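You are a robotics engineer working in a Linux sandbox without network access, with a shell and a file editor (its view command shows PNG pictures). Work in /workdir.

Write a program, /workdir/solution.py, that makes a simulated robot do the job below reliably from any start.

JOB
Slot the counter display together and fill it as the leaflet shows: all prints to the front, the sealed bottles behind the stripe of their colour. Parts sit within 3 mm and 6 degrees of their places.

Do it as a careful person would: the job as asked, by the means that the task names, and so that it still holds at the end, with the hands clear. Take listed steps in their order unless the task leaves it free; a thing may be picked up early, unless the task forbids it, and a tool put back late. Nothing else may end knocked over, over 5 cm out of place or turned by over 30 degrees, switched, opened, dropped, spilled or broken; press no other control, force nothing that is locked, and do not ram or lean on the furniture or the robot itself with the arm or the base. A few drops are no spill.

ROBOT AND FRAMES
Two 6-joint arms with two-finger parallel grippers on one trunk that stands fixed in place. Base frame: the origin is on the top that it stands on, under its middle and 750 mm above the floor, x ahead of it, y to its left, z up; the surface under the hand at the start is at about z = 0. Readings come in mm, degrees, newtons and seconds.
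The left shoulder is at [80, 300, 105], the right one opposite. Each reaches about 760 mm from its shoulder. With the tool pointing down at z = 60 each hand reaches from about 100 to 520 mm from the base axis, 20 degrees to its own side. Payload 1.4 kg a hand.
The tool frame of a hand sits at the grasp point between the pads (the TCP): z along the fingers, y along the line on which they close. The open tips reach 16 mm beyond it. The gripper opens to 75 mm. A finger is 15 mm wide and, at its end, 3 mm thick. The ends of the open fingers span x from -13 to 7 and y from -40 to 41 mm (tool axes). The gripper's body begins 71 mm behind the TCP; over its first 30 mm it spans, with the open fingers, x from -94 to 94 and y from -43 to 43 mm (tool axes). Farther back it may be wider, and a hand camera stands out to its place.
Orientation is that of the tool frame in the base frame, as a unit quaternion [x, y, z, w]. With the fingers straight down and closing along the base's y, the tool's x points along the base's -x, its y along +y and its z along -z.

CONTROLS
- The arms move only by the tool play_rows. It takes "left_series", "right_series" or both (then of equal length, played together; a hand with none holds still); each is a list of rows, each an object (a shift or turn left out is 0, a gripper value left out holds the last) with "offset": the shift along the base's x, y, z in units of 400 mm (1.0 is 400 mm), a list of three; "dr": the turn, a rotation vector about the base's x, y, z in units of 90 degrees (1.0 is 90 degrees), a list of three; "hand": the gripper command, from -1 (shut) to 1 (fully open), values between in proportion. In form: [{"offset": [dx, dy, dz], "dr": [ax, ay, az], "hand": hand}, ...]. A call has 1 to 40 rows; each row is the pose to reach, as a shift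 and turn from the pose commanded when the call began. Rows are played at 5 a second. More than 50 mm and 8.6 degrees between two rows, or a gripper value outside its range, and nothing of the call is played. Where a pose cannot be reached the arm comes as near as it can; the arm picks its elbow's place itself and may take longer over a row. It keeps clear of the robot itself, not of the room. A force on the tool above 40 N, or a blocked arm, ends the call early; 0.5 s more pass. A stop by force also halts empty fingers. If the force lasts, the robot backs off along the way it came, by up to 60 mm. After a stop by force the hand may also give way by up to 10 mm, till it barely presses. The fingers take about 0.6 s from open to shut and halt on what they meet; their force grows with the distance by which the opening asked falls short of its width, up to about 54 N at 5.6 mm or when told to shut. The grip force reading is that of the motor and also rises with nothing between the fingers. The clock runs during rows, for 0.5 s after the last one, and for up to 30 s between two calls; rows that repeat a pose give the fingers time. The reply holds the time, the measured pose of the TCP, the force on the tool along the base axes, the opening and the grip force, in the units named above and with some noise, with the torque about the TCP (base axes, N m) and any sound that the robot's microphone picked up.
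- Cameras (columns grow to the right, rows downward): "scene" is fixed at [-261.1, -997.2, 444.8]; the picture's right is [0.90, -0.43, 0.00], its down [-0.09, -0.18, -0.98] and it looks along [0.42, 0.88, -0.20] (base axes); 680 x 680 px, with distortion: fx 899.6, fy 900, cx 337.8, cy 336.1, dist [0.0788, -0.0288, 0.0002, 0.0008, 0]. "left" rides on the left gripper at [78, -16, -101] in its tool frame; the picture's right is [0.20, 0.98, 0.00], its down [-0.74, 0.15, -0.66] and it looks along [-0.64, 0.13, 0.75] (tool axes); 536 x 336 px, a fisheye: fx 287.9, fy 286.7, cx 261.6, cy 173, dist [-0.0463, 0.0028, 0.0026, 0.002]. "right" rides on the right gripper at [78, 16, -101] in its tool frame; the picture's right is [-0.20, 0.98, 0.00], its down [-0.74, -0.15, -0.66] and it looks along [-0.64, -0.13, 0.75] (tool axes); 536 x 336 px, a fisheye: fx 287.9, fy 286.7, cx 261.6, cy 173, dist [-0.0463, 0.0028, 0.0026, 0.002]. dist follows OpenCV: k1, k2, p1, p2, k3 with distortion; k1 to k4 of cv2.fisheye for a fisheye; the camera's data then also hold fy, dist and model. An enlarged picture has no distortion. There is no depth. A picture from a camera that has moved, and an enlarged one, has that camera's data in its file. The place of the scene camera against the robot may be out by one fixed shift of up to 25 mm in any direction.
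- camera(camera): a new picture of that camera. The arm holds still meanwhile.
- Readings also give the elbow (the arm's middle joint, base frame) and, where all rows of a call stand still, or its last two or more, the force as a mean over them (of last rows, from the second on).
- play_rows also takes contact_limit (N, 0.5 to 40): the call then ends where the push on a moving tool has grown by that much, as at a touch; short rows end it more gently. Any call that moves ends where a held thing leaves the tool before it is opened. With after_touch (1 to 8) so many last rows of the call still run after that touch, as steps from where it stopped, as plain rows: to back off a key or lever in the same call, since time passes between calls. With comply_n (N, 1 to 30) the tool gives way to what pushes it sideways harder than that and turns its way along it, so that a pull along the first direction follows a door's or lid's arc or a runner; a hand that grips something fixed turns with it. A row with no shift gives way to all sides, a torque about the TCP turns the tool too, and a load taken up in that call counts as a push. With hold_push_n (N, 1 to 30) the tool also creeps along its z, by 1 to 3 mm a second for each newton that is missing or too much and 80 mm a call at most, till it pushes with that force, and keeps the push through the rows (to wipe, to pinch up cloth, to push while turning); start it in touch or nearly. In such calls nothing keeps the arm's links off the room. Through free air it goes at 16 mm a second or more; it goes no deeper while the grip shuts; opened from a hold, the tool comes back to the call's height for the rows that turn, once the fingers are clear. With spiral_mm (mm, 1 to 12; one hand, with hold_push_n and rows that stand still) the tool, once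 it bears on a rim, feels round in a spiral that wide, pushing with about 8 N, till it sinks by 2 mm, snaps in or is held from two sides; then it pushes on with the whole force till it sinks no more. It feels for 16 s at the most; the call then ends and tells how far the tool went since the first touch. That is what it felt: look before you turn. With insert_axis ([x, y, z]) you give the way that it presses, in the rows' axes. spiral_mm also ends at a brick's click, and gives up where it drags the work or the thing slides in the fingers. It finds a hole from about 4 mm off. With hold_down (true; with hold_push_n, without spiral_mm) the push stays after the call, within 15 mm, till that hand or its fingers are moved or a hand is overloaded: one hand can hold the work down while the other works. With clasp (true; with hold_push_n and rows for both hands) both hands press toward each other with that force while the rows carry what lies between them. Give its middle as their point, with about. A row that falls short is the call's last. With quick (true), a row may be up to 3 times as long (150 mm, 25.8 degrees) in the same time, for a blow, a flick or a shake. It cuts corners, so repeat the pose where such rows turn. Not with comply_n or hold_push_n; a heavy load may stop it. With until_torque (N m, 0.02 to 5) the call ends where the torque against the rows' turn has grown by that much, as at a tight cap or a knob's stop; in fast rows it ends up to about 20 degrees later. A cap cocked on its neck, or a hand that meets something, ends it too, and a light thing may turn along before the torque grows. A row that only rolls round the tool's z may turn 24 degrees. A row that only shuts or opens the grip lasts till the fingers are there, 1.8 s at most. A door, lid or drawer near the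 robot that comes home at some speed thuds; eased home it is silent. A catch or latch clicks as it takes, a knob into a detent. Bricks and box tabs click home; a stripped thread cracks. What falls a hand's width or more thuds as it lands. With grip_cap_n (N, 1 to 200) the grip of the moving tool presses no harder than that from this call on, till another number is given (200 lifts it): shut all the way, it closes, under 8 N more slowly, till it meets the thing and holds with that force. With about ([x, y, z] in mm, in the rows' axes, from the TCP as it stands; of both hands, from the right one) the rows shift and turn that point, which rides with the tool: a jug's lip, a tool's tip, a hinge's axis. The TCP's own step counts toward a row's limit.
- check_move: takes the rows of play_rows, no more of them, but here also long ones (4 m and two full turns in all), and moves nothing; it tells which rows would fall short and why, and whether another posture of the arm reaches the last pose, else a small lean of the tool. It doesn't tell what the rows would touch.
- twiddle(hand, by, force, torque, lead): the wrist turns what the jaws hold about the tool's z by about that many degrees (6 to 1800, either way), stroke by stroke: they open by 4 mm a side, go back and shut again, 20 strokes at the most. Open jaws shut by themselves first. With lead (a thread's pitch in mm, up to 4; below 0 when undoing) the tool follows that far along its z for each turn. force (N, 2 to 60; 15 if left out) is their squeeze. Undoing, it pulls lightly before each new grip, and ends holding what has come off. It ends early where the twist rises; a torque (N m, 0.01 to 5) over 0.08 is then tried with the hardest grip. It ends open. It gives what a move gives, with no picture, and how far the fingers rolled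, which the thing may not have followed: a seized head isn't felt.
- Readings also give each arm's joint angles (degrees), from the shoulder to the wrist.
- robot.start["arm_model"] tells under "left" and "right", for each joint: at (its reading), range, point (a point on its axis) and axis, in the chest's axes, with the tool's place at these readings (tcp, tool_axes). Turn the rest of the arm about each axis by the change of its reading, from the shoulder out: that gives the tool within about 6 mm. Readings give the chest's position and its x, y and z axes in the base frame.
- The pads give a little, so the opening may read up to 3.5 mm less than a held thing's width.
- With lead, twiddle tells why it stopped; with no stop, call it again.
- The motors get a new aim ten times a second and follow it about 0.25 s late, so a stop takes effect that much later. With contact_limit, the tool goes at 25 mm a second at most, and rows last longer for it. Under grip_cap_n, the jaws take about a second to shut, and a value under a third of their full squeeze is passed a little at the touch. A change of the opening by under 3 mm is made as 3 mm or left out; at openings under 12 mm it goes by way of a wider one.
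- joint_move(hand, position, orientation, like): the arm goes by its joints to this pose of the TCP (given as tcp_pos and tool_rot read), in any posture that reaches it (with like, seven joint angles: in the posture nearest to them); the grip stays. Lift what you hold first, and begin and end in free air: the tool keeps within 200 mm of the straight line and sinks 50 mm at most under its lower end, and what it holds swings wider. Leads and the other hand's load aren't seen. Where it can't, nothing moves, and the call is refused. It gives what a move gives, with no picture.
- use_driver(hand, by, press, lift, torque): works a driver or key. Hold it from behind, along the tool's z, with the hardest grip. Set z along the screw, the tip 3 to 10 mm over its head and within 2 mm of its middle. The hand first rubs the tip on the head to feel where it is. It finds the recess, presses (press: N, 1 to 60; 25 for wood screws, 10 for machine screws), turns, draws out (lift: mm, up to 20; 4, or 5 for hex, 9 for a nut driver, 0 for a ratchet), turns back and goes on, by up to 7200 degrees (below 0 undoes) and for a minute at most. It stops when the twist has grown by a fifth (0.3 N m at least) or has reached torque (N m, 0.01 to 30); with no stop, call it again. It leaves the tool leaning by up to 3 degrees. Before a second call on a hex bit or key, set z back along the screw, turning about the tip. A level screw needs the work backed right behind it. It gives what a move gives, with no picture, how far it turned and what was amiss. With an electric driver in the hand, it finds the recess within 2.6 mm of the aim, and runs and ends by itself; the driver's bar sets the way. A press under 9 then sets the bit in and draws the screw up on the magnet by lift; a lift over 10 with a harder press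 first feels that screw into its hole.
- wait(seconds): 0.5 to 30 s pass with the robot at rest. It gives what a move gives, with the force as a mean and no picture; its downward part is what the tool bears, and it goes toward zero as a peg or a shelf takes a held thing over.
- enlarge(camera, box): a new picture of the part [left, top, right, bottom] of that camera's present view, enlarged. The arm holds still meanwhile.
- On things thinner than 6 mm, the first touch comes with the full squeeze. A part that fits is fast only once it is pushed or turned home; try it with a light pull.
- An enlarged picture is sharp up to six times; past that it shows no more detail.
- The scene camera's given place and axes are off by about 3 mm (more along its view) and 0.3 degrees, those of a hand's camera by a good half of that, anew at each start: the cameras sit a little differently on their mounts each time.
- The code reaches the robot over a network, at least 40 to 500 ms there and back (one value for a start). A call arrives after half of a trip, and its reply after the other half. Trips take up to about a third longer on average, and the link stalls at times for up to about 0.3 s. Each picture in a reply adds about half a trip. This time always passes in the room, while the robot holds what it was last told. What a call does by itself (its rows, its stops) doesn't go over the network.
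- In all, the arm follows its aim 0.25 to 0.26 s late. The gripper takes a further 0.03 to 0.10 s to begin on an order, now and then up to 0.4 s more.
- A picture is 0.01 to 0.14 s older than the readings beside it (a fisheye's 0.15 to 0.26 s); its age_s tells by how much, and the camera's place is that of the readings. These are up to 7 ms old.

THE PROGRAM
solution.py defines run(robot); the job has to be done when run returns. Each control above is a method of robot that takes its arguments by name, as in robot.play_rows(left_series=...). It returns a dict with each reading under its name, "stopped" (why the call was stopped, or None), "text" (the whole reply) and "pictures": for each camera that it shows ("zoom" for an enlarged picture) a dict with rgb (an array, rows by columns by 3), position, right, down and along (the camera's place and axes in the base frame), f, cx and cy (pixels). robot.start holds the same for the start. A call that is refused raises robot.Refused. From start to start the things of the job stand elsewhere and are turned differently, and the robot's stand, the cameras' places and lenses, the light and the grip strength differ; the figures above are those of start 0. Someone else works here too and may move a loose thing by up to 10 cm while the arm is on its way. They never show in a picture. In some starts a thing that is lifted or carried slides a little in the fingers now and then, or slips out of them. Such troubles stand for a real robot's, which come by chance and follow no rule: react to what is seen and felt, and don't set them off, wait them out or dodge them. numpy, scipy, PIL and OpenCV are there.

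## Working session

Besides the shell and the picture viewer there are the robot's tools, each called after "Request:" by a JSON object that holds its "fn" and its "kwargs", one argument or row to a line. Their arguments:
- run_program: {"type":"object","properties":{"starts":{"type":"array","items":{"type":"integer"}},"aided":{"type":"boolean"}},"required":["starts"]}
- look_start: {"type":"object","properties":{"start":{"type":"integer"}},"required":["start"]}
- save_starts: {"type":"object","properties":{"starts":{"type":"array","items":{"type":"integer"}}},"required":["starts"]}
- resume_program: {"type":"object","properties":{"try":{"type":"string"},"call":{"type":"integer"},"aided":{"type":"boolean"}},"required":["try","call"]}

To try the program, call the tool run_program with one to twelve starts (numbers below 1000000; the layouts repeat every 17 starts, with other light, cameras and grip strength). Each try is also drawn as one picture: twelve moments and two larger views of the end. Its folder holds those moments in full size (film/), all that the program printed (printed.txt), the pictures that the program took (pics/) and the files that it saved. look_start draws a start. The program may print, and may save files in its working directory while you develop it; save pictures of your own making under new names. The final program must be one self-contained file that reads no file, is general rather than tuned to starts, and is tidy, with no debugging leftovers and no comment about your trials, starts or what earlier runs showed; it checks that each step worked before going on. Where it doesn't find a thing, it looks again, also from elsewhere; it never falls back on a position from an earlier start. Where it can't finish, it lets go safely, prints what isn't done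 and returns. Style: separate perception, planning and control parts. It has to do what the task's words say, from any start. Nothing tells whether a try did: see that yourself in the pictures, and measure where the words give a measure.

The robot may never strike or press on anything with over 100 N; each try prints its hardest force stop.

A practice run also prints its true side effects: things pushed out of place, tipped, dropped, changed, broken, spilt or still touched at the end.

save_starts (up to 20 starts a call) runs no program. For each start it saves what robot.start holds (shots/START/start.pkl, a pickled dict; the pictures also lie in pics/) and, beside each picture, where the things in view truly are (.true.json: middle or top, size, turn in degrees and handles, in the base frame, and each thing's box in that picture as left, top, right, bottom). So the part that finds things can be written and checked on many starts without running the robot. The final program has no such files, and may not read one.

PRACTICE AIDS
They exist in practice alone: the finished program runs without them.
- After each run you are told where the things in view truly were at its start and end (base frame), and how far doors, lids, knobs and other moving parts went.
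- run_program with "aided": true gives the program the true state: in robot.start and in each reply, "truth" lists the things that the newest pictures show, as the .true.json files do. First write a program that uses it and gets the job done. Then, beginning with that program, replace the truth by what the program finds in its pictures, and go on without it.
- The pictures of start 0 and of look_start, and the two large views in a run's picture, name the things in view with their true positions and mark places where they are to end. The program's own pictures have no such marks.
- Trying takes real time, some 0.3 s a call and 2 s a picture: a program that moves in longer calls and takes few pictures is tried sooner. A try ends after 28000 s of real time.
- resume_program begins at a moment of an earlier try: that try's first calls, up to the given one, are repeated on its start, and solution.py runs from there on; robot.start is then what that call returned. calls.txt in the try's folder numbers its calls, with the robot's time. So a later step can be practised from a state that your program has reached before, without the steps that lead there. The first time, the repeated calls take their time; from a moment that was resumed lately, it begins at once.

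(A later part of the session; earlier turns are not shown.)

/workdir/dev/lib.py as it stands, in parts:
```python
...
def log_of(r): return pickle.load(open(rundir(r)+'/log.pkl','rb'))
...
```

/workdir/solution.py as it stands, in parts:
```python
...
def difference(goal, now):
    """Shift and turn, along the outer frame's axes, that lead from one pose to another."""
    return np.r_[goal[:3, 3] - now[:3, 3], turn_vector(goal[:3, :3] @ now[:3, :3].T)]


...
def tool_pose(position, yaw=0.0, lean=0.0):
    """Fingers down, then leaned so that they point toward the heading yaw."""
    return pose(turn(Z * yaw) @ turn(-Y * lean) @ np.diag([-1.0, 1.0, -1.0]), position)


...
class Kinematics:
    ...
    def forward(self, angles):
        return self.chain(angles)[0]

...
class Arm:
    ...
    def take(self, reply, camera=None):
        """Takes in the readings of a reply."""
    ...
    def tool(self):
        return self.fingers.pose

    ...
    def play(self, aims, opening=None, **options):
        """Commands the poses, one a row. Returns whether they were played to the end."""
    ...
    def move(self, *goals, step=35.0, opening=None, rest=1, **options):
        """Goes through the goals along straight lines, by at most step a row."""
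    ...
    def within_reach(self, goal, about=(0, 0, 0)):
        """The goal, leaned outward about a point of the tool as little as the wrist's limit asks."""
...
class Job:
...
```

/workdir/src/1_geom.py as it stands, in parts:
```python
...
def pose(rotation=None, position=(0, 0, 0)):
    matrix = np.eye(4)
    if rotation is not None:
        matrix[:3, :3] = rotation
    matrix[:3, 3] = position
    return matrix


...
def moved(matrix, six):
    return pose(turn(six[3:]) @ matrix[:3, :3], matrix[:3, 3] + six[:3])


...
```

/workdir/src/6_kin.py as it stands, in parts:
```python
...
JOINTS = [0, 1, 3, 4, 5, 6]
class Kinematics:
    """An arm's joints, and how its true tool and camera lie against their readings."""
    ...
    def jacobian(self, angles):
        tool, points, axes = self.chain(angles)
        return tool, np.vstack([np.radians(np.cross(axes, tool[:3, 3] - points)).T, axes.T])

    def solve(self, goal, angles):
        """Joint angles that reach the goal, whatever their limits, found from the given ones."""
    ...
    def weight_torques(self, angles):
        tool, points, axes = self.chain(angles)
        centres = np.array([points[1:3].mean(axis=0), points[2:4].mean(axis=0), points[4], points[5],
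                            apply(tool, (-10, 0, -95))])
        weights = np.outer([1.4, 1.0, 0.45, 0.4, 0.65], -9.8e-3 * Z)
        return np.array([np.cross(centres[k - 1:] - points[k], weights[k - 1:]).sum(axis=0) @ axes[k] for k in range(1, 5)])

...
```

View /workdir/v/a.png

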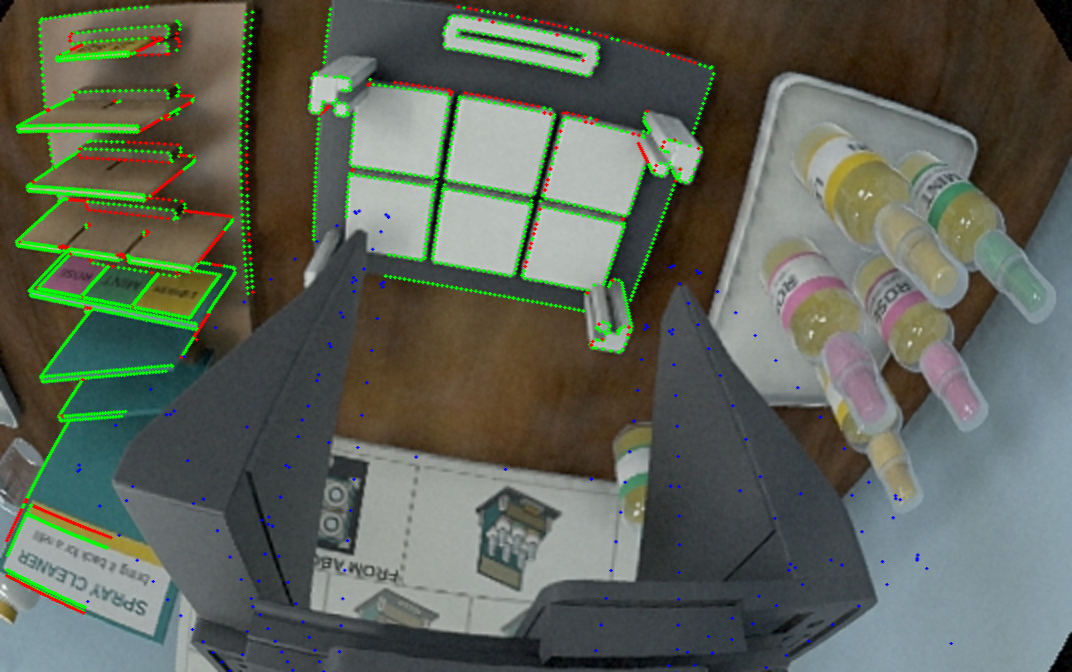

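Request:
{"fn": "run_program", "kwargs": {
  "starts": [0,2,5,8]
}}

```text
start 0: the program ran to its end; ended at 86 s after 52 calls; force stops 0; side effects: none; picture: runs/009_start0/film.png
truly, at the start (base frame, mm): short divider middle [266.0, 40.0, 33.0], turned -90.0 degrees; short divider middle [300.0, 40.0, 33.0], turned -90.0 degrees; long divider middle [335.0, 40.0, 33.0], turned -90.0 degrees; striped front board middle [369.0, 40.0, 34.0], turned -90.0 degrees; sloped side board middle [403.0, 40.0, 51.0], turned -90.0 degrees; sloped side board middle [437.0, 40.0, 51.0], turned -90.0 degrees; tall sign board middle [474.0, 40.0, 101.0], turned -90.0 degrees; sealed lemon spray middle [402.0, 499.0, 64.0], turned 8.0 degrees; sealed mint spray middle [271.0, 480.0, 64.0], turned 58.0 degrees; sealed rose spray middle [346.0, 425.0, 64.0], turned 108.0 degrees; sealed lemon spray middle [281.0, 415.0, 64.0], turned 158.0 degrees; sealed mint spray middle [411.0, 434.0, 64.0], turned -152.0 degrees; sealed rose spray middle [337.0, 490.0, 64.0], turned -102.0 degrees; dust cap middle [395.0, -248.0, 112.0], turned 40.0 degrees; black spray button middle [395.0, -248.0, 113.0], slid to -0.0 (shut 0.0, open 6.0); sprayer middle [395.0, -248.0, 56.0], turned 40.0 degrees
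truly, at the end (base frame, mm): price ticket middle [201.0, 86.0, 30.0], turned -89.0 degrees; short divider middle [236.0, 85.0, 39.0], turned -89.0 degrees; short divider middle [270.0, 86.0, 39.0], turned -89.0 degrees; long divider middle [304.0, 87.0, 39.0], turned -89.0 degrees; striped front board middle [336.0, 88.0, 40.0], turned -89.0 degrees; sloped side board middle [291.0, 319.0, 55.0], turned 0.0 degrees; sloped side board middle [404.0, 88.0, 57.0], turned -89.0 degrees; tall sign board middle [434.0, 81.0, 106.0], turned -89.0 degrees; sealed lemon spray middle [402.0, 499.0, 64.0], turned 8.0 degrees; sealed mint spray middle [271.0, 480.0, 64.0], turned 58.0 degrees; sealed rose spray middle [346.0, 425.0, 64.0], turned 108.0 degrees; sealed lemon spray middle [281.0, 415.0, 64.0], turned 158.0 degrees; sealed mint spray middle [411.0, 434.0, 64.0], turned -152.0 degrees; sealed rose spray middle [337.0, 490.0, 64.0], turned -102.0 degrees; dust cap middle [395.0, -248.0, 112.0], turned 40.0 degrees; black spray button middle [395.0, -248.0, 113.0], slid to -0.0 (shut 0.0, open 6.0)
truly, parts that move: black spray button slides from 0 (shut) to 6 (open) mm: -0 at the start, -0 to -0 on the way, -0 at the end
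5 22.21 -0.13 -0.96 -0.05] base [308.88 242.38  -0.87   0.93  -0.1    0.37] held [  0.12   0.68  58.05  -0.27 179.99   0.4 ] 0.90 0.16 [2.1 0.9 1.9]
sweep y 41 board [ 1.56 10.15 22.18  0.24 -0.94 -0.2 ] base [308.8  242.33  -0.75   0.84  -0.1    0.42] held [  0.12   0.69  58.05  -0.28 179.99   0.4 ] 0.90 0.16 [0.3 0.  0.7]
sweep y 43 board [ 1.29 10.22 21.91  0.34 -0.91 -0.16] base [308.91 242.7   -0.72   0.88  -0.07   0.55] held [  0.12   0.69  58.05  -0.31 180.     0.4 ] 0.89 0.15 [2.2 0.1 0.8]
back 45 board [-2.01 10.27 18.42  0.44 -0.67 -0.16] base [308.81 242.73  -0.69   0.81  -0.11   0.53] held [  0.13   0.69  58.05  -0.29 179.99   0.39] 0.89 0.18 [ 2.8 -0.4  0.6]
sweep a 47 board [-3.04 11.41 18.19  0.27 -0.81 -0.51] base [309.11 242.78  -0.62   0.74  -0.     0.62] held [  0.12   0.69  58.05  -0.32 179.99   0.41] 0.86 0.15 [ 3.2 -0.1  0.2]
home 49 board [ 2.51 11.27  7.16  0.22  0.51  0.16] base [309.11 241.83  -1.18   0.79   0.04   0.3 ] held [  0.12   0.69  58.05  -0.3  179.99   0.4 ] 0.87 0.16 [ 1.6  0.6 17.1]
Traceback (most recent call last):
  File "solution.py", line 838, in run
    try: _run(ROBOT)
         ~~~~^^^^^^^
  File "solution.py", line 798, in run
    job.place_board(left, board, int(robot.start['right_tcp_pos'][0]) % 2)
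    ~~~~~~~~~~~~~~~^^^^^^^^^^^^^^^^^^^^^^^^^^^^^^^^^^^^^^^^^^^^^^^^^^^^^^^
  File "solution.py", line 788, in place_board
    arm.move(shift(z=50) @ arm.tool); look('free')
                                      ~~~~^^^^^^^^
  File "solution.py", line 763, in look
    view, q = self.observe(arm, self.on(self.base) + [board], pts if zoom else None)
              ~~~~~~~~~~~~^^^^^^^^^^^^^^^^^^^^^^^^^^^^^^^^^^^^^^^^^^^^^^^^^^^^^^^^^^
  File "solution.py", line 712, in observe
    return view, fit(view, things, others, reaches)
                 ~~~^^^^^^^^^^^^^^^^^^^^^^^^^^^^^^^
  File "solution.py", line 831, in fit
    q = _fit(view, things, others, reaches)
  File "solution.py", line 437, in fit
    step = -np.linalg.solve(normal, right)
            ~~~~~~~~~~~~~~~^^^^^^^^^^^^^^^
numpy.linalg.LinAlgError: Singular matrix

start 2: the program ran to its end; ended at 86 s after 47 calls; force stops 0; side effects: display side is still touched; picture: runs/009_start2/film.png
truly, at the start (base frame, mm): price ticket middle [234.0, 90.0, 24.0], turned -90.0 degrees; short divider middle [266.0, 90.0, 33.0], turned -90.0 degrees; short divider middle [300.0, 90.0, 33.0], turned -90.0 degrees; long divider middle [335.0, 90.0, 33.0], turned -90.0 degrees; striped front board middle [369.0, 90.0, 34.0], turned -90.0 degrees; sloped side board middle [403.0, 90.0, 51.0], turned -90.0 degrees; sloped side board middle [437.0, 90.0, 51.0], turned -90.0 degrees; tall sign board middle [474.0, 90.0, 101.0], turned -90.0 degrees; sealed lemon spray middle [355.0, 531.0, 64.0], turned 8.0 degrees; sealed mint spray middle [225.0, 512.0, 64.0], turned 58.0 degrees; sealed rose spray middle [300.0, 457.0, 64.0], turned 108.0 degrees; sealed lemon spray middle [234.0, 447.0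, 64.0], turned 158.0 degrees; sealed mint spray middle [459.0, 425.0, 60.0], turned 144.0 degrees; sealed rose spray middle [290.0, 522.0, 64.0], turned -102.0 degrees; dust cap middle [395.0, -198.0, 112.0], turned 40.0 degrees; black spray button middle [395.0, -198.0, 113.0], slid to -0.0 (shut 0.0, open 6.0)
truly, at the end (base frame, mm): price ticket middle [205.0, 84.0, 24.0], turned -90.0 degrees; short divider middle [237.0, 84.0, 33.0], turned -90.0 degrees; short divider middle [271.0, 83.0, 33.0], turned -90.0 degrees; long divider middle [305.0, 83.0, 33.0], turned -91.0 degrees; striped front board middle [341.0, 83.0, 34.0], turned -90.0 degrees; sloped side board middle [293.0, 360.0, 95.0], turned 0.0 degrees; sloped side board middle [409.0, 83.0, 51.0], turned -91.0 degrees; tall sign board middle [447.0, 82.0, 100.0], turned -90.0 degrees; sealed lemon spray middle [355.0, 531.0, 64.0], turned 8.0 degrees; sealed mint spray middle [225.0, 512.0, 64.0], turned 58.0 degrees; sealed rose spray middle [300.0, 457.0, 64.0], turned 108.0 degrees; sealed lemon spray middle [234.0, 447.0, 64.0], turned 158.0 degrees; sealed mint spray middle [459.0, 425.0, 60.0], turned 144.0 degrees; sealed rose spray middle [290.0, 522.0, 64.0], turned -102.0 degrees; dust cap middle [395.0, -198.0, 112.0], turned 40.0 degrees; black spray button middle [395.0, -198.0, 113.0], slid to -0.0 (shut 0.0, open 6.0)
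truly, parts that move: black spray button slides from 0 (shut) to 6 (open) mm: -0 at the start, -0 to -0 on the way, -0 at the end
0.08  0.06]]
[295.7  287.26   0.     0.     0.    -0.41] [353.49  88.88   0.     0.     0.    -0.48]
pick look 13 [353.76  88.03   0.67  -0.26  -0.41  -0.46] [ 51.04   0.16   8.    -0.36   0.36 -90.08] 0.5330800685399655 0.8462633109458833
at grasp 18 [-2.44 -0.1   1.02 -0.48  0.35  0.09] 0.6516202917610212 0.7095185656002003 [ 0.34  0.59 -0.64  0.46  0.69  0.54]
gripped 23 3.0 [ 4.4 -3.1  1.2] [353.17  87.56   0.98  -0.55  -0.16  -0.49] 0.6343047578180027 0.3743620471921039 [ -0.61  -0.08  56.    -0.11 179.66  -0.08]
lifted [-0.5  0.7 -3.1] [-2.04 -2.75  4.48 -0.91 -0.    0.2 ]
high 27 board [ 1.76 -3.31 55.22 -0.52  0.23 -0.94] base [294.35 289.93  -2.03   0.65  -0.23  -0.12] held [ -0.64  -0.05  55.99  -0.08 179.67   0.04] 0.50 0.79 [ 4.2 -0.4  1.5]
high 28 board [ 1.76 -5.71 56.82 -0.55  1.27 -0.93] base [295.46 292.37  -3.55   0.59  -1.26  -0.15] held [ -0.64   0.05  55.98  -0.1  179.68   0.17] 0.61 0.72 [ 4.2 -0.4  1.5]
hover 31 board [ 0.54 -2.58 40.38 -0.46 -1.03  0.29] base [293.41 294.34  -0.47   0.85  -0.21  -0.25] held [ -0.71   0.05  55.97  -0.09 179.7    0.19] 0.91 0.74 [1.9 0.  1.2]
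hover 33 board [-1.41 -0.18 45.18 -0.14 -0.04  0.1 ] base [292.75 294.54  -0.83   0.86   0.07  -0.29] held [ -0.66  -0.08  55.98  -0.03 179.73   0.4 ] 0.94 0.75 [-4.7 -3.  -2.6]
hover 35 board [-1.92  2.16 43.3   0.38  0.57  0.09] base [292.98 294.06  -0.8    0.88   0.05  -0.51] held [ -0.73  -0.05  55.96  -0.04 179.74   0.38] 0.93 0.69 [-2.3 -0.7 -1.9]
  down 0 [-0.3   2.16 42.49  0.39  0.37  0.13] [-1.4  0.1  0.3]
  down -2 [ 2.13  2.27 41.79  0.51 -0.09  0.02] [0.2 0.2 1.2]
  down -4 [ 1.81  2.24 39.59  0.51 -0.09  0.02] [-0.2  0.5  1.1]
  down -6 [ 1.71  2.32 38.99  0.51 -0.09  0.02] [ 0.6 -0.6  2.9]
  down -8 [ 1.7   2.42 38.89  0.51 -0.09  0.02] [1.1 0.2 4.6]
down 41 board [ 1.27  2.88 39.55  0.58 -0.03  0.04] base [293.23 293.7   -1.32   0.88   0.08  -0.52] held [ -0.76  -0.    55.95  -0.08 179.76   0.27] 0.91 0.71 [1.1 0.2 4.6]
sweep y 43 board [ 1.1   2.77 39.44  0.74  0.1  -0.13] base [293.27 293.55  -1.29   0.81   0.01  -0.46] held [ -0.75  -0.    55.95  -0.1  179.75   0.27] 0.91 0.74 [1.5 0.7 5.1]
sweep y 45 board [ 0.73  2.79 39.31  0.76  0.19 -0.2 ] base [293.32 293.95  -1.27   0.82  -0.01  -0.37] held [ -0.7   -0.01  55.96  -0.07 179.75   0.28] 0.91 0.66 [ 2.1 -0.5  5.4]
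sweep x 47 board [ 0.19  2.79 39.63  0.8  -0.06 -0.19] base [293.42 293.98  -1.37   0.83   0.01  -0.36] held [ -0.68  -0.01  55.97  -0.08 179.74   0.3 ] 0.90 0.66 [-0.3 -0.7  5.1]

start 5: the program ran to its end; ended at 90 s after 51 calls; force stops 0; side effects: none; picture: runs/009_start5/film.png
truly, at the start (base frame, mm): price ticket middle [234.0, 40.0, 24.0], turned -90.0 degrees; short divider middle [266.0, 40.0, 33.0], turned -90.0 degrees; short divider middle [300.0, 40.0, 33.0], turned -90.0 degrees; long divider middle [335.0, 40.0, 33.0], turned -90.0 degrees; striped front board middle [369.0, 40.0, 34.0], turned -90.0 degrees; sloped side board middle [403.0, 40.0, 51.0], turned -90.0 degrees; sloped side board middle [437.0, 40.0, 51.0], turned -90.0 degrees; tall sign board middle [474.0, 40.0, 101.0], turned -90.0 degrees; sealed lemon spray middle [409.0, 480.0, 64.0], turned 3.0 degrees; sealed mint spray middle [277.0, 473.0, 64.0], turned 53.0 degrees; sealed rose spray middle [448.0, 326.0, 60.0], turned -154.0 degrees; sealed lemon spray middle [281.0, 407.0, 64.0], turned 153.0 degrees; sealed mint spray middle [413.0, 414.0, 64.0], turned -157.0 degrees; sealed rose spray middle [343.0, 477.0, 64.0], turned -107.0 degrees; dust cap middle [395.0, -248.0, 112.0], turned 40.0 degrees; black spray button middle [395.0, -248.0, 113.0], slid to -0.0 (shut 0.0, open 6.0)
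truly, at the end (base frame, mm): price ticket middle [197.0, 33.0, 24.0], turned -91.0 degrees; short divider middle [228.0, 32.0, 33.0], turned -91.0 degrees; short divider middle [262.0, 32.0, 33.0], turned -91.0 degrees; long divider middle [296.0, 31.0, 33.0], turned -91.0 degrees; striped front board middle [332.0, 31.0, 34.0], turned -91.0 degrees; sloped side board middle [293.0, 308.0, 55.0], turned 0.0 degrees; sloped side board middle [400.0, 30.0, 51.0], turned -91.0 degrees; tall sign board middle [438.0, 29.0, 100.0], turned -91.0 degrees; sealed lemon spray middle [409.0, 480.0, 64.0], turned 3.0 degrees; sealed mint spray middle [277.0, 473.0, 64.0], turned 53.0 degrees; sealed rose spray middle [448.0, 326.0, 60.0], turned -154.0 degrees; sealed lemon spray middle [281.0, 407.0, 64.0], turned 153.0 degrees; sealed mint spray middle [413.0, 414.0, 64.0], turned -157.0 degrees; sealed rose spray middle [343.0, 477.0, 64.0], turned -107.0 degrees; dust cap middle [395.0, -248.0, 112.0], turned 40.0 degrees; black spray button middle [395.0, -248.0, 113.0], slid to -0.0 (shut 0.0, open 6.0)
truly, parts that move: black spray button slides from 0 (shut) to 6 (open) mm: -0 at the start, -0 to -0 on the way, -0 at the end
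6 -0.6  1.6]
  down -6 [ 1.04  0.03 36.55 -0.03 -0.44 -0.05] [ 2.3 -0.4  1.7]
  down -8 [ 0.33  0.17 33.96 -0.03 -0.33 -0.06] [ 3.5 -0.3  0.4]
down 40 board [ 0.24  0.03 33.77  0.05 -0.3   0.06] base [286.76 249.15  -1.     1.01  -0.11   0.64] held [ -0.77   0.47  57.56  -0.65 179.77   1.04] 0.92 0.68 [ 3.5 -0.3  0.4]
sweep y 42 board [ 0.41 -0.01 33.38 -0.02 -0.35  0.24] base [286.73 249.28  -0.99   1.05  -0.09   0.63] held [ -0.78   0.47  57.55  -0.67 179.78   1.05] 0.90 0.68 [ 0.6 -1.8  0.7]
sweep y 44 board [ 0.33 -0.23 33.47  0.15 -0.33  0.54] base [286.71 249.15  -1.08   0.95  -0.09   0.6 ] held [ -0.78   0.46  57.55  -0.66 179.78   1.04] 0.92 0.68 [ 2.2 -1.8  0.5]
sweep x 46 board [ 0.02 -0.2  32.66  0.09 -0.76  0.56] base [286.21 249.08  -1.28   0.99   0.     0.59] held [ -0.78   0.47  57.55  -0.66 179.78   1.07] 0.92 0.68 [-2.2 -0.5 -1.1]
home 48 board [ 0.92 -0.11  0.09  0.08 -0.99  0.32] base [286.5  248.83  -1.37   1.03  -0.04   0.65] held [ -0.77   0.47  57.55  -0.71 179.77   1.03] 0.87 0.65 [-0.5 -0.4  2.1]
Traceback (most recent call last):
  File "solution.py", line 838, in run
    try: _run(ROBOT)
         ~~~~^^^^^^^
  File "solution.py", line 798, in run
    job.place_board(left, board, int(robot.start['right_tcp_pos'][0]) % 2)
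    ~~~~~~~~~~~~~~~^^^^^^^^^^^^^^^^^^^^^^^^^^^^^^^^^^^^^^^^^^^^^^^^^^^^^^^
  File "solution.py", line 788, in place_board
    arm.move(shift(z=50) @ arm.tool); look('free')
                                      ~~~~^^^^^^^^
  File "solution.py", line 763, in look
    view, q = self.observe(arm, self.on(self.base) + [board], pts if zoom else None)
              ~~~~~~~~~~~~^^^^^^^^^^^^^^^^^^^^^^^^^^^^^^^^^^^^^^^^^^^^^^^^^^^^^^^^^^
  File "solution.py", line 712, in observe
    return view, fit(view, things, others, reaches)
                 ~~~^^^^^^^^^^^^^^^^^^^^^^^^^^^^^^^
  File "solution.py", line 831, in fit
    q = _fit(view, things, others, reaches)
  File "solution.py", line 437, in fit
    step = -np.linalg.solve(normal, right)
            ~~~~~~~~~~~~~~~^^^^^^^^^^^^^^^
numpy.linalg.LinAlgError: Singular matrix

start 8: the program ran to its end; ended at 79 s after 45 calls; force stops 0; side effects: display side is still touched; picture: runs/009_start8/film.png
truly, at the start (base frame, mm): price ticket middle [234.0, 40.0, 24.0], turned -90.0 degrees; short divider middle [266.0, 40.0, 33.0], turned -90.0 degrees; short divider middle [300.0, 40.0, 33.0], turned -90.0 degrees; long divider middle [335.0, 40.0, 33.0], turned -90.0 degrees; striped front board middle [369.0, 40.0, 34.0], turned -90.0 degrees; sloped side board middle [403.0, 40.0, 51.0], turned -90.0 degrees; sloped side board middle [437.0, 40.0, 51.0], turned -90.0 degrees; tall sign board middle [474.0, 40.0, 101.0], turned -90.0 degrees; sealed lemon spray middle [372.0, 463.0, 64.0], turned 0.0 degrees; sealed mint spray middle [240.0, 462.0, 64.0], turned 50.0 degrees; sealed rose spray middle [306.0, 397.0, 64.0], turned 100.0 degrees; sealed lemon spray middle [240.0, 396.0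, 64.0], turned 150.0 degrees; sealed mint spray middle [461.0, 337.0, 60.0], turned 129.0 degrees; sealed rose spray middle [306.0, 463.0, 64.0], turned -110.0 degrees; dust cap middle [395.0, -248.0, 112.0], turned 40.0 degrees; black spray button middle [395.0, -248.0, 113.0], slid to -0.0 (shut 0.0, open 6.0)
truly, at the end (base frame, mm): price ticket middle [203.0, 33.0, 24.0], turned -90.0 degrees; short divider middle [234.0, 33.0, 33.0], turned -90.0 degrees; short divider middle [268.0, 33.0, 33.0], turned -90.0 degrees; long divider middle [302.0, 33.0, 33.0], turned -90.0 degrees; striped front board middle [338.0, 32.0, 34.0], turned -90.0 degrees; sloped side board middle [293.0, 309.0, 91.0], turned 0.0 degrees; sloped side board middle [404.0, 32.0, 51.0], turned -90.0 degrees; tall sign board middle [444.0, 32.0, 100.0], turned -90.0 degrees; sealed lemon spray middle [372.0, 463.0, 64.0], turned 0.0 degrees; sealed mint spray middle [240.0, 462.0, 64.0], turned 50.0 degrees; sealed rose spray middle [306.0, 397.0, 64.0], turned 100.0 degrees; sealed lemon spray middle [240.0, 396.0, 64.0], turned 150.0 degrees; sealed mint spray middle [461.0, 337.0, 60.0], turned 129.0 degrees; sealed rose spray middle [306.0, 463.0, 64.0], turned -110.0 degrees; dust cap middle [395.0, -248.0, 112.0], turned 40.0 degrees; black spray button middle [395.0, -248.0, 113.0], slid to -0.0 (shut 0.0, open 6.0)
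truly, parts that move: black spray button slides from 0 (shut) to 6 (open) mm: -0 at the start, -0 to -0 on the way, -0 at the end
-0.28   0.28 -90.03] 0.5473610079025624 0.7483630620100069
at grasp 17 [ 0.28 -0.21  0.57  0.02  0.04  0.09] 0.6965717041116769 0.5865985214508205 [0.44 0.64 0.09 0.01 0.43 0.48]
gripped 19 3.0 [-0.4  0.6  0.2] [340.65  38.36   0.62  -0.28   0.     0.13] 0.7287901118142839 0.39876151609342053 [  0.14   0.25  56.61  -0.04 179.66  -0.24]
lifted [-4.2  7.1 -3.8] [-1.51 -1.37  4.05 -0.9   0.73  0.43]
high 23 board [-1.38 -1.66 50.27  0.01  1.08 -0.92] base [281.87 242.56  -1.     0.51  -0.01   0.43] held [  0.1    0.3   56.59  -0.07 179.7   -0.02] 0.85 0.69 [ 3.6 -0.9  2. ]
high 24 board [-1.44 -2.12 49.62 -0.26  1.18 -0.86] base [281.99 243.3   -0.53   0.69  -0.11   0.36] held [  0.07   0.38  56.58  -0.09 179.69   0.13] 0.96 0.70 [ 3.6 -0.9  2. ]
hover 27 board [ 1.03 -0.11 44.35  0.1  -3.22  0.01] base [282.07 243.57  -0.47   0.71  -0.24   0.39] held [  0.08   0.36  56.58  -0.06 179.69   0.19] 0.94 0.68 [ 2.5 -0.9  1.6]
hover 29 board [ 0.91  0.21 44.35  0.08 -3.27  0.08] base [282.08 243.54  -0.5    0.72  -0.18   0.39] held [  0.09   0.34  56.58  -0.06 179.68   0.21] 0.93 0.66 [ 2.8 -1.4  0.4]
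hover 31 board [ 1.25  0.26 44.85  0.07 -3.2   0.1 ] base [281.96 243.57  -0.58   0.74  -0.18   0.38] held [  0.04   0.34  56.57  -0.07 179.71   0.22] 0.94 0.76 [-4.  -0.7 -4.1]
  down 0 [ 1.69 -0.01 44.9   0.04 -3.22  0.1 ] [-2.  -0.9 -1.3]
  down -2 [ 3.47 -0.02 44.44  0.03 -3.55  0.1 ] [-0.1 -0.2  0.4]
  down -4 [ 3.56  0.37 43.43  0.03 -3.55  0.1 ] [0.9 0.2 1.2]
  down -6 [ 2.94  0.24 41.55  0.04 -3.44  0.1 ] [-0.1 -1.   1.2]
  down -8 [ 3.4   0.11 38.75  0.03 -3.55  0.1 ] [-0.6  0.   1.3]
down 37 board [ 3.3   0.57 38.95  0.11 -3.59  0.15] base [281.9  243.41  -0.86   0.75  -0.15   0.37] held [  0.12   0.36  56.59  -0.09 179.67   0.15] 0.93 0.52 [-0.6  0.   1.3]
sweep y 39 board [ 3.64  0.41 37.87  0.11 -3.53  0.54] base [281.45 243.29  -1.76   0.7   -0.01   0.3 ] held [  0.13   0.38  56.59  -0.1  179.67   0.13] 0.94 0.52 [-2.3 -1.3 -0.1]
sweep y 41 board [ 3.29  1.26 36.98  0.13 -3.48  0.83] base [281.64 242.75  -1.02   0.74  -0.04   0.22] held [  0.15   0.38  56.6   -0.08 179.66   0.11] 0.90 0.58 [ 2.1 -0.1  3.2]
back 43 board [ 3.33  1.23 36.55  0.1  -3.99  0.85] base [281.3  242.89  -0.79   0.73  -0.07   0.19] held [  0.13   0.37  56.59  -0.07 179.67   0.16] 0.92 0.58 [3.3 0.  4.2]
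sweep a 45 board [ 3.33  1.01 36.35 -0.01 -4.11  0.47] base [280.95 242.29  -1.09   0.76  -0.12   0.11] held [  0.11   0.36  56.59  -0.03 179.67   0.16] 0.92 0.60 [-0.5  0.3  1.2]
```

View /workdir/runs/009_start2/film.png

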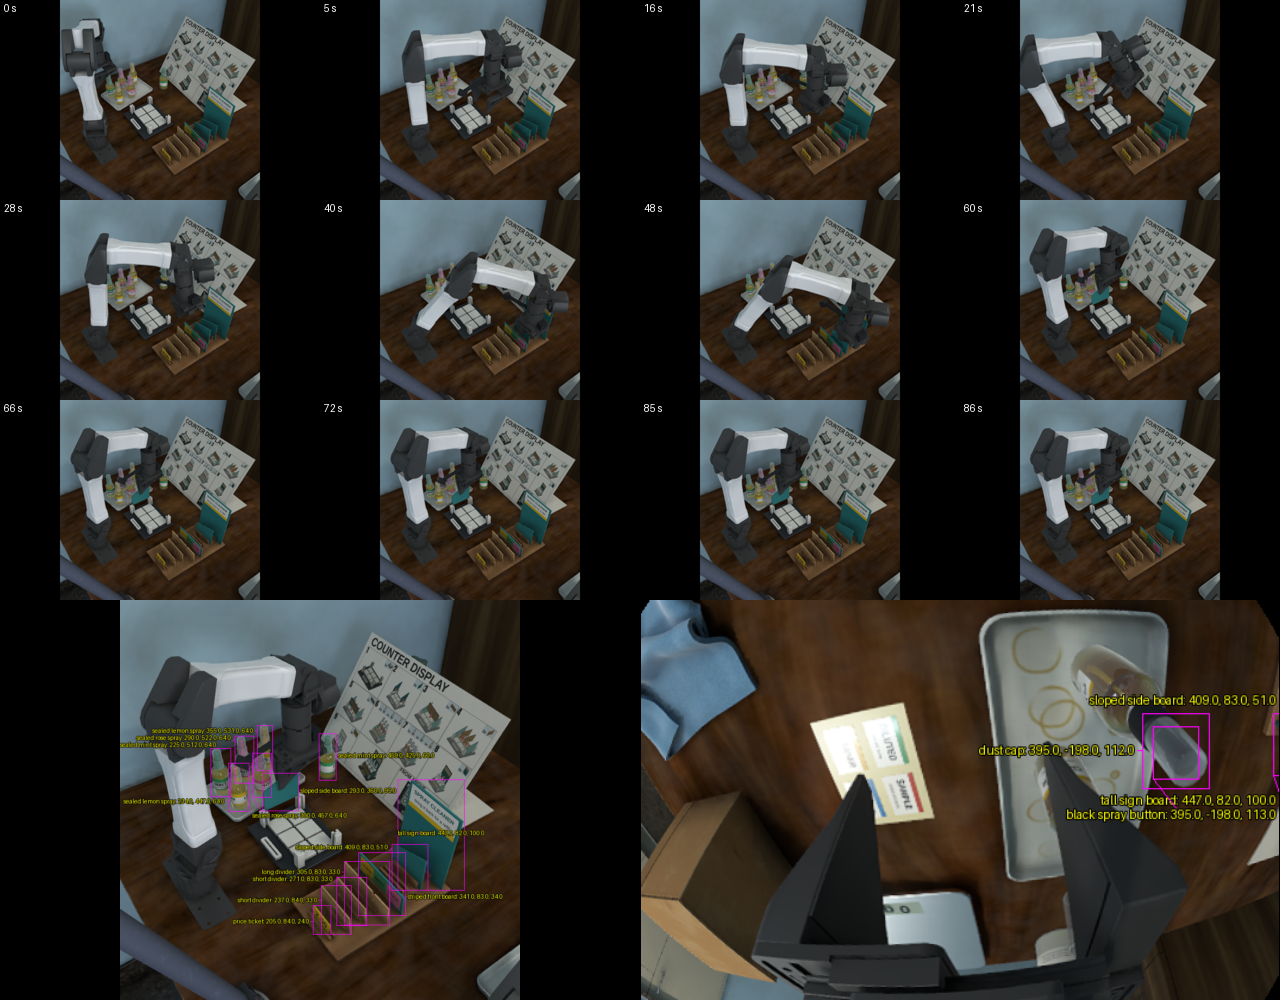

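```bash
cd /workdir; cut -c1-170 runs/009_start5/printed.txt | sed 's/np.float64//g' | head -50; grep -h -A3 'pick look' runs/009_start0/printed.txt | cut -c1-170
```

```text
search base [294. 232.   0.   0.   0.   2.] 0.9395219490251524
0 3 base [293.7  232.3   -0.17  -1.77  -0.32   1.38] {'base': (0.82)}
search rack [354.  36.   0.   0.   0.   0.] 0.6668965552631804
0 3 rack [353.48  35.67  -0.34  -0.19   0.06   0.2 ] {'rack': (0.62), 'left si': (0.94), 'right s': (0.72), 'long di': (0.63), 'le
1 5 base [289.87 241.36   0.12  -0.12   0.02   1.32] {'base': (0.9)}
1 5 rack [349.14  45.22   1.29  -0.25   0.16   0.88] {'rack': (0.63), 'left si': (0.62), 'right s': (0.71), 'long di': (0.61), 'le
2 7 base [285.89 245.79  -0.05  -0.05  -0.02   0.62] {'base': (0.95)}
2 7 rack [347.55  46.87   0.67  -0.28  -0.01   0.55] {'rack': (0.67), 'left si': (0.0), 'right s': (0.73), 'long di': (0.0), 'left
3 9 base [288.46 247.25  -1.02  -0.11  -0.17   1.22] {'base': (0.96)}
3 9 rack [350.76  48.69  -0.96  -0.19   0.29   1.23] {'rack': (0.6), 'left si': (0.83), 'right s': (0.0), 'long di': (0.88), 'left
4 11 base [286.28 245.38   0.23   0.03  -0.05   0.51] {'base': (0.49)}
4 11 rack [346.87  45.79  -0.23  -0.43   0.47   0.29] {'rack': (0.7), 'left si': (0.77), 'right s': (0.73), 'long di': (0.69), 'le
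[-0.   -1.3   1.36  0.45  1.82 -1.04  0.06 -0.01  0.48 -0.02  0.7  -0.14 -0.78  0.13 -0.01 -0.02]
[[-0.09  0.03 -0.14 -0.16  0.06  0.07]
 [ 0.05  0.18  0.47 -0.01  0.    0.14]
 [-0.19  0.42 -0.07  0.    0.04  0.13]
 [ 0.39  0.56 -1.05  0.17 -0.1   0.07]
 [-0.35 -0.06 -0.34 -0.11  0.02  0.06]
 [ 0.53 -0.4   0.02  0.14  0.02  0.12]
 [ 0.08 -1.03  0.13 -0.03  0.12 -0.5 ]
 [-0.57 -0.29  0.52  0.07 -0.18 -0.51]
 [ 0.57  0.56 -0.53 -0.1   0.18  0.07]
 [-0.4  -0.04  0.9   0.36 -0.35  0.15]]
[286.9  246.15   0.     0.     0.     0.41] [348.22  47.72   0.     0.     0.     0.37]
pick look 13 [347.77  45.76   2.41  -0.2   -0.22   0.49] [ 51.02   0.06   8.    -0.35   0.35 -90.02] 0.5066392441981141 0.8511998035645603
at grasp 18 [ 0.86 -1.13  0.6  -0.22  0.14 -0.29] 0.5358489178263875 0.6177784124955011 [ 0.27  0.79 -0.01  0.07  0.45  0.45]
gripped 22 3.1 [-5.5  4.7 -0.5] [347.17  45.14   2.04  -0.22   0.26   0.28] 0.5390198846102969 0.3950079521441403 [ -0.77   0.33  57.57  -0.44 179.76   0.75]
lifted [-5.8  9.3 -4.4] [-4.29 -1.68  6.13 -0.79  0.28  0.42]
high 26 board [ 3.34 -2.38 52.18 -0.81  1.32 -1.37] base [286.74 248.26  -1.79   0.83  -0.11   0.71] held [ -0.76   0.41  57.57  -0.61 179.75   0.91] 0.77 0.74 [ 3.4 -0.1
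high 27 board [ 3.17 -2.95 51.44 -0.97  1.25 -1.35] base [286.74 248.98  -1.13   0.91  -0.01   0.66] held [ -0.77   0.47  57.55  -0.67 179.77   1.02] 0.95 0.67 [ 3.4 -0.1
hover 30 board [-0.73 -1.1  42.12 -0.2   0.24  0.01] base [286.8  249.17  -0.74   0.99  -0.09   0.65] held [ -0.75   0.48  57.56  -0.64 179.78   1.01] 0.93 0.67 [ 3.  -1.
hover 32 board [-0.6  -0.1  43.03  0.07 -0.02 -0.  ] base [286.9  248.92  -1.18   0.99  -0.07   0.63] held [ -0.76   0.5   57.56  -0.67 179.78   0.98] 0.94 0.70 [2.9 0.2 
hover 34 board [-0.59 -0.03 42.98  0.09  0.02 -0.  ] base [286.9  249.02  -1.15   1.01  -0.1    0.64] held [ -0.75   0.51  57.56  -0.7  179.77   0.93] 0.94 0.72 [2.6 0.7 
  down 0 [ 1.39 -0.19 40.86 -0.03 -0.44 -0.17] [ 3.5 -0.7  1.4]
  down -2 [ 0.27 -0.12 39.07 -0.03 -0.22 -0.06] [ 2.4 -0.1  0.6]
  down -4 [ 0.58  0.07 38.07 -0.03 -0.33 -0.17] [ 2.6 -0.6  1.6]
  down -6 [ 1.04  0.03 36.55 -0.03 -0.44 -0.05] [ 2.3 -0.4  1.7]
  down -8 [ 0.33  0.17 33.96 -0.03 -0.33 -0.06] [ 3.5 -0.3  0.4]
down 40 board [ 0.24  0.03 33.77  0.05 -0.3   0.06] base [286.76 249.15  -1.     1.01  -0.11   0.64] held [ -0.77   0.47  57.56  -0.65 179.77   1.04] 0.92 0.68 [ 3.5 -0.3
sweep y 42 board [ 0.41 -0.01 33.38 -0.02 -0.35  0.24] base [286.73 249.28  -0.99   1.05  -0.09   0.63] held [ -0.78   0.47  57.55  -0.67 179.78   1.05] 0.90 0.68 [ 0.6 -
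sweep y 44 board [ 0.33 -0.23 33.47  0.15 -0.33  0.54] base [286.71 249.15  -1.08   0.95  -0.09   0.6 ] held [ -0.78   0.46  57.55  -0.66 179.78   1.04] 0.92 0.68 [ 2.2 -
sweep x 46 board [ 0.02 -0.2  32.66  0.09 -0.76  0.56] base [286.21 249.08  -1.28   0.99   0.     0.59] held [ -0.78   0.47  57.55  -0.66 179.78   1.07] 0.92 0.68 [-2.2 -
home 48 board [ 0.92 -0.11  0.09  0.08 -0.99  0.32] base [286.5  248.83  -1.37   1.03  -0.04   0.65] held [ -0.77   0.47  57.55  -0.71 179.77   1.03] 0.87 0.65 [-0.5 -0.4
Traceback (most recent call last):
  File "solution.py", line 838, in run
    try: _run(ROBOT)
         ~~~~^^^^^^^
  File "solution.py", line 798, in run
    job.place_board(left, board, int(robot.start['right_tcp_pos'][0]) % 2)
    ~~~~~~~~~~~~~~~^^^^^^^^^^^^^^^^^^^^^^^^^^^^^^^^^^^^^^^^^^^^^^^^^^^^^^^
pick look 13 [367.72  38.09   1.96  -0.26  -0.33   0.35] [ 51.     0.17   8.    -0.28   0.28 -89.94] 0.566014675872338 0.669346188111412
at grasp 16 [ 0.58  1.16 -0.59  0.08  0.58 -0.08] 0.5525817773204078 0.6286893371161895 [-0.17  0.09  0.93 -0.55 -0.35 -0.12]
gripped 21 3.1 [-4.5  2.7 -0.5] [368.64  38.68   1.69  -0.19   0.09   0.39] 0.5580451237980621 0.34446240752847956 [   0.12    0.52   58.06    0.25 -180.      0.08]
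lifted [ 5.4 -3.1  0.9] [-37.17 -28.66  23.73  -0.67   0.79   0.32]
```

```bash
cd /workdir/dev; cat > t8.py <<'E'
from lib import *
def series(r,side='left'):
    L=log_of(r); st=L[0][3]; K=Kinematics(st,side)
    rd=lambda e: pose(Rotation.from_quat(e[side+'_tool_rot']).as_matrix(),e[side+'_tcp_pos'])
    aim=rd(st); q=np.array(st[side+'_joint angles'])[JOINTS]; out=[]
    for e in L:
        if e[0]=='play_rows' and side+'_series' in e[2]:
            row=e[2][side+'_series'][-1]; aim=moved(aim,np.r_[np.array(row['offset'])*400,np.array(row['dr'])*90])
            q=np.array(e[3][side+'_joint angles'])[JOINTS]; qa=K.solve(aim,q); T,J=K.jacobian(q)
            tau=np.degrees(J[:3].T)@np.array(e[3][side+'_contact_force'])/1000+J[3:].T@np.array(e[3][side+'_ft_torque'])
            out.append((e[1],qa,q,tau,K.solve(rd(e[3]),q),K.weight_torques(q)))
    return out
if __name__=='__main__':
  for r in ('009_start2','009_start5','009_start8'):
    S=series(r); lag=np.array([s[1]-s[2] for s in S]); tau=np.array([s[3] for s in S])
    for j in range(6):
        A=np.c_[lag[:,j],np.ones(len(S))]; c=np.linalg.lstsq(A,tau[:,j],rcond=None)[0]
        print(r,j,'kp %.1f Nm/rad off %.2f deg res %.2f Nm'%(-np.degrees(c[0]),-c[1]/c[0],np.std(A@c-tau[:,j])))
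  S=series('009_start8')
  for a,b in zip(S,S[1:]): print(b[0],'daim',b[1]-a[1],'dq',(b[2]-a[2]).round(1),'lag',b[1]-b[2])
E
OMP_NUM_THREADS=1 python3 t8.py
```

```text
009_start2 0 kp 44.3 Nm/rad off -0.01 deg res 0.22 Nm
009_start2 1 kp -5.2 Nm/rad off 0.91 deg res 0.62 Nm
009_start2 2 kp 96.3 Nm/rad off 0.03 deg res 0.77 Nm
009_start2 3 kp -36.9 Nm/rad off -0.27 deg res 0.84 Nm
009_start2 4 kp -3.4 Nm/rad off 0.51 deg res 0.15 Nm
009_start2 5 kp -4.1 Nm/rad off -0.24 deg res 0.14 Nm
009_start5 0 kp 60.2 Nm/rad off 0.01 deg res 0.20 Nm
009_start5 1 kp -17.5 Nm/rad off -0.31 deg res 0.51 Nm
009_start5 2 kp 109.9 Nm/rad off -0.08 deg res 0.77 Nm
009_start5 3 kp -90.6 Nm/rad off -0.04 deg res 0.74 Nm
009_start5 4 kp 14.6 Nm/rad off 0.07 deg res 0.12 Nm
009_start5 5 kp 4.1 Nm/rad off 0.77 deg res 0.09 Nm
009_start8 0 kp 30.1 Nm/rad off 0.03 deg res 0.19 Nm
009_start8 1 kp -20.7 Nm/rad off 0.19 deg res 0.53 Nm
009_start8 2 kp 72.0 Nm/rad off -0.07 deg res 0.94 Nm
009_start8 3 kp -49.1 Nm/rad off -0.00 deg res 0.72 Nm
009_start8 4 kp 2.9 Nm/rad off -0.63 deg res 0.13 Nm
009_start8 5 kp -1.0 Nm/rad off -0.76 deg res 0.09 Nm
2 daim [ 19.52 -16.11  20.71   0.72   0.5   19.4 ] dq [ 18.8 -15.8  19.7   0.7   0.2  18.9] lag [ 0.65 -0.69  0.39  0.2   0.3   0.55]
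4 daim [  9.94  -1.24   7.56  -8.85   0.21 -10.07] dq [10.  -1.3  7.  -7.9  0.  -9.4] lag [ 0.59 -0.63  0.95 -0.75  0.51 -0.11]
6 daim [  1.77  -0.15  -2.12   2.13  -0.15 -57.64] dq [  2.    0.1  -1.2   1.1   0.2 -57.5] lag [ 0.37 -0.88  0.04  0.28  0.16 -0.25]
8 daim [-15.47 -14.97  10.36 -19.77   6.62  62.83] dq [-14.7 -15.2   9.8 -18.7   6.4  62.1] lag [-0.41 -0.65  0.59 -0.8   0.38  0.48]
10 daim [ 15.82  19.37 -16.47  13.11 -19.45 -71.93] dq [ 15.1  18.4 -15.3  11.7 -18.8 -71.2] lag [ 0.31  0.32 -0.58  0.61 -0.28 -0.24]
12 daim [ 10.29  31.02 -36.67   9.82  12.91   9.52] dq [ 10.3  30.2 -35.8   9.2  12.    8.9] lag [ 0.31  1.14 -1.45  1.23  0.64  0.38]
14 daim [ 0.16  3.01  7.52 -6.76 -0.31  0.32] dq [ 0.2  3.7  5.4 -5.1  0.1  0.4] lag [ 0.27  0.45  0.67 -0.43  0.23  0.3 ]
15 daim [ 0.27  0.44  0.65 -0.43  0.23  0.29] dq [ 0.1  0.2  1.3 -0.9  0.1  0.1] lag [0.44 0.69 0.01 0.04 0.36 0.49]
16 daim [ 0.16  0.2  -0.56  0.45  0.2   0.19] dq [0.1 0.  0.  0.1 0.  0. ] lag [ 0.51  0.9  -0.55  0.38  0.56  0.68]
18 daim [-0.  0. -0.  0. -0.  0.] dq [ 0.2  0.5 -0.5  0.3  0.2  0.3] lag [ 0.31  0.4  -0.05  0.09  0.36  0.38]
20 daim [ 8.49  0.39 -6.34  6.01 -0.18  8.38] dq [ 8.6  0.1 -5.3  5.1  0.9  8.1] lag [ 0.2   0.69 -1.09  1.   -0.73  0.65]
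21 daim [ -7.51 -22.51  25.09  -2.46  -0.03  -7.51] dq [ -7.  -21.6  24.5  -1.5  -0.3  -6.4] lag [-0.31 -0.22 -0.5   0.04 -0.46 -0.46]
22 daim [-45.4  -20.97  28.05  -6.38   0.08  44.7 ] dq [-45.5 -20.9  27.2  -6.1  -0.1  43.8] lag [-0.21 -0.29  0.34 -0.25 -0.28  0.44]
25 daim [ 0.19 -3.14  4.03 -4.09  0.85  0.34] dq [ 0.2 -2.7  3.8 -3.7  0.4  0.5] lag [-0.22 -0.74  0.58 -0.64  0.17  0.29]
26 daim [-0.6  -1.35  0.54 -0.7  -0.31 -0.12] dq [-0.5 -1.8  1.  -1.1 -0.1  0. ] lag [-0.33 -0.29  0.12 -0.24 -0.03  0.16]
28 daim [-0.11  0.17 -0.37  0.29 -0.05 -0.11] dq [-0.1  0.   0.1  0.   0.   0. ] lag [-0.34 -0.11 -0.35  0.05 -0.08  0.05]
30 daim [ 0.01  0.51 -0.64  0.46 -0.06 -0.05] dq [ 0.   0.1 -0.2  0.1  0.   0. ] lag [-0.33  0.3  -0.79  0.41 -0.14 -0.  ]
32 daim [ 0.01 -0.03  0.72 -0.72  0.02  0.  ] dq [0. 0. 0. 0. 0. 0.] lag [-0.32  0.27 -0.06 -0.31 -0.12 -0.  ]
33 daim [-0.01  0.03  0.43 -0.46 -0.   -0.01] dq [ 0.   0.   0.  -0.4  0.   0. ] lag [-0.32  0.3   0.36 -0.37 -0.12 -0.01]
34 daim [-0.01  0.03  0.43 -0.46 -0.   -0.01] dq [ 0.   0.   0.2 -0.2  0.   0. ] lag [-0.33  0.33  0.59 -0.62 -0.12 -0.01]
35 daim [-0.01  0.04  0.42 -0.46 -0.   -0.01] dq [ 0.   0.   0.5 -0.4  0.   0. ] lag [-0.33  0.37  0.51 -0.68 -0.12 -0.02]
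36 daim [-0.01  0.04  0.42 -0.46 -0.   -0.01] dq [ 0.   0.1  0.5 -0.7  0.   0. ] lag [-0.34  0.31  0.43 -0.44 -0.12 -0.02]
38 daim [ 0.02  0.1  -0.03 -0.   -0.03  0.02] dq [-0.1  0.2  0.1 -0.2 -0.1  0.3] lag [-0.22  0.21  0.3  -0.24 -0.05 -0.3 ]
40 daim [-0.03  0.13  0.11 -0.1  -0.07 -0.09] dq [-0.1  0.1  0.1 -0.1  0.1  0.1] lag [-0.15  0.24  0.32 -0.24 -0.21 -0.49]
42 daim [ 0.13 -0.93  1.14 -0.23  0.03  0.05] dq [ 0.  -0.7  0.6 -0.5  0.   0. ] lag [-0.01  0.01  0.85  0.03 -0.19 -0.44]
44 daim [-0.02 -0.13  0.06  0.02  0.02 -0.05] dq [ 0.2 -0.2  0.3 -0.2 -0.1 -0.4] lag [-0.23  0.08  0.61  0.26 -0.07 -0.09]
```

```bash
cd /workdir; cat > dev/e5.py <<'E'
def run(robot):
    job=Job(robot); a=job.left; K=a.kinematics
    a.move(a.within_reach(pose(a.tool[:3,:3],(*a.tool[:2,3],170))))
    a.move(tool_pose((280,260,160)),opening=5)
    G=tool_pose((293,290,120))
    r=robot.joint_move(hand='left',position=list(G[:3,3]),orientation=list(Rotation.from_matrix(G[:3,:3]).as_quat())); a.take(r); a.aim=G
    q0=K.solve(G,a.angles)
    for w in (0.5,2,8):
        a.take(robot.wait(seconds=w)); print('wait',w,q0-a.angles,a.read[:3,3])
    def at(ds): a.play([K.forward(q0+d) for d in ds])
    stairs=np.r_[np.arange(1,13),np.arange(10,4,-3),np.arange(2,-13,-1),np.arange(-10,-4,3),np.arange(-2,9)]*.1
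    for pair in ((0,2),(1,4),(3,5)):
        for s in stairs:
            d=np.zeros(6); d[list(pair)]=s; at([d])
        for k in range(1): at([np.zeros(6)])
    rng=np.random.default_rng(1)
    for hold in (1,2):
      for k in range(4):
        d=rng.uniform(-1,1,6)*.7
        at([d+np.array([1,-1,-1,1,1,1])*amp*(-1)**i for i,amp in enumerate(np.linspace(1.3,0,18//hold)) for _ in range(hold)])
        print('dither',hold,q0+d-a.angles,difference(K.forward(q0+d),a.read))
E
cat src/*.py dev/e5.py dev/hooks.py > solution.py
```

```text
(no output)
```

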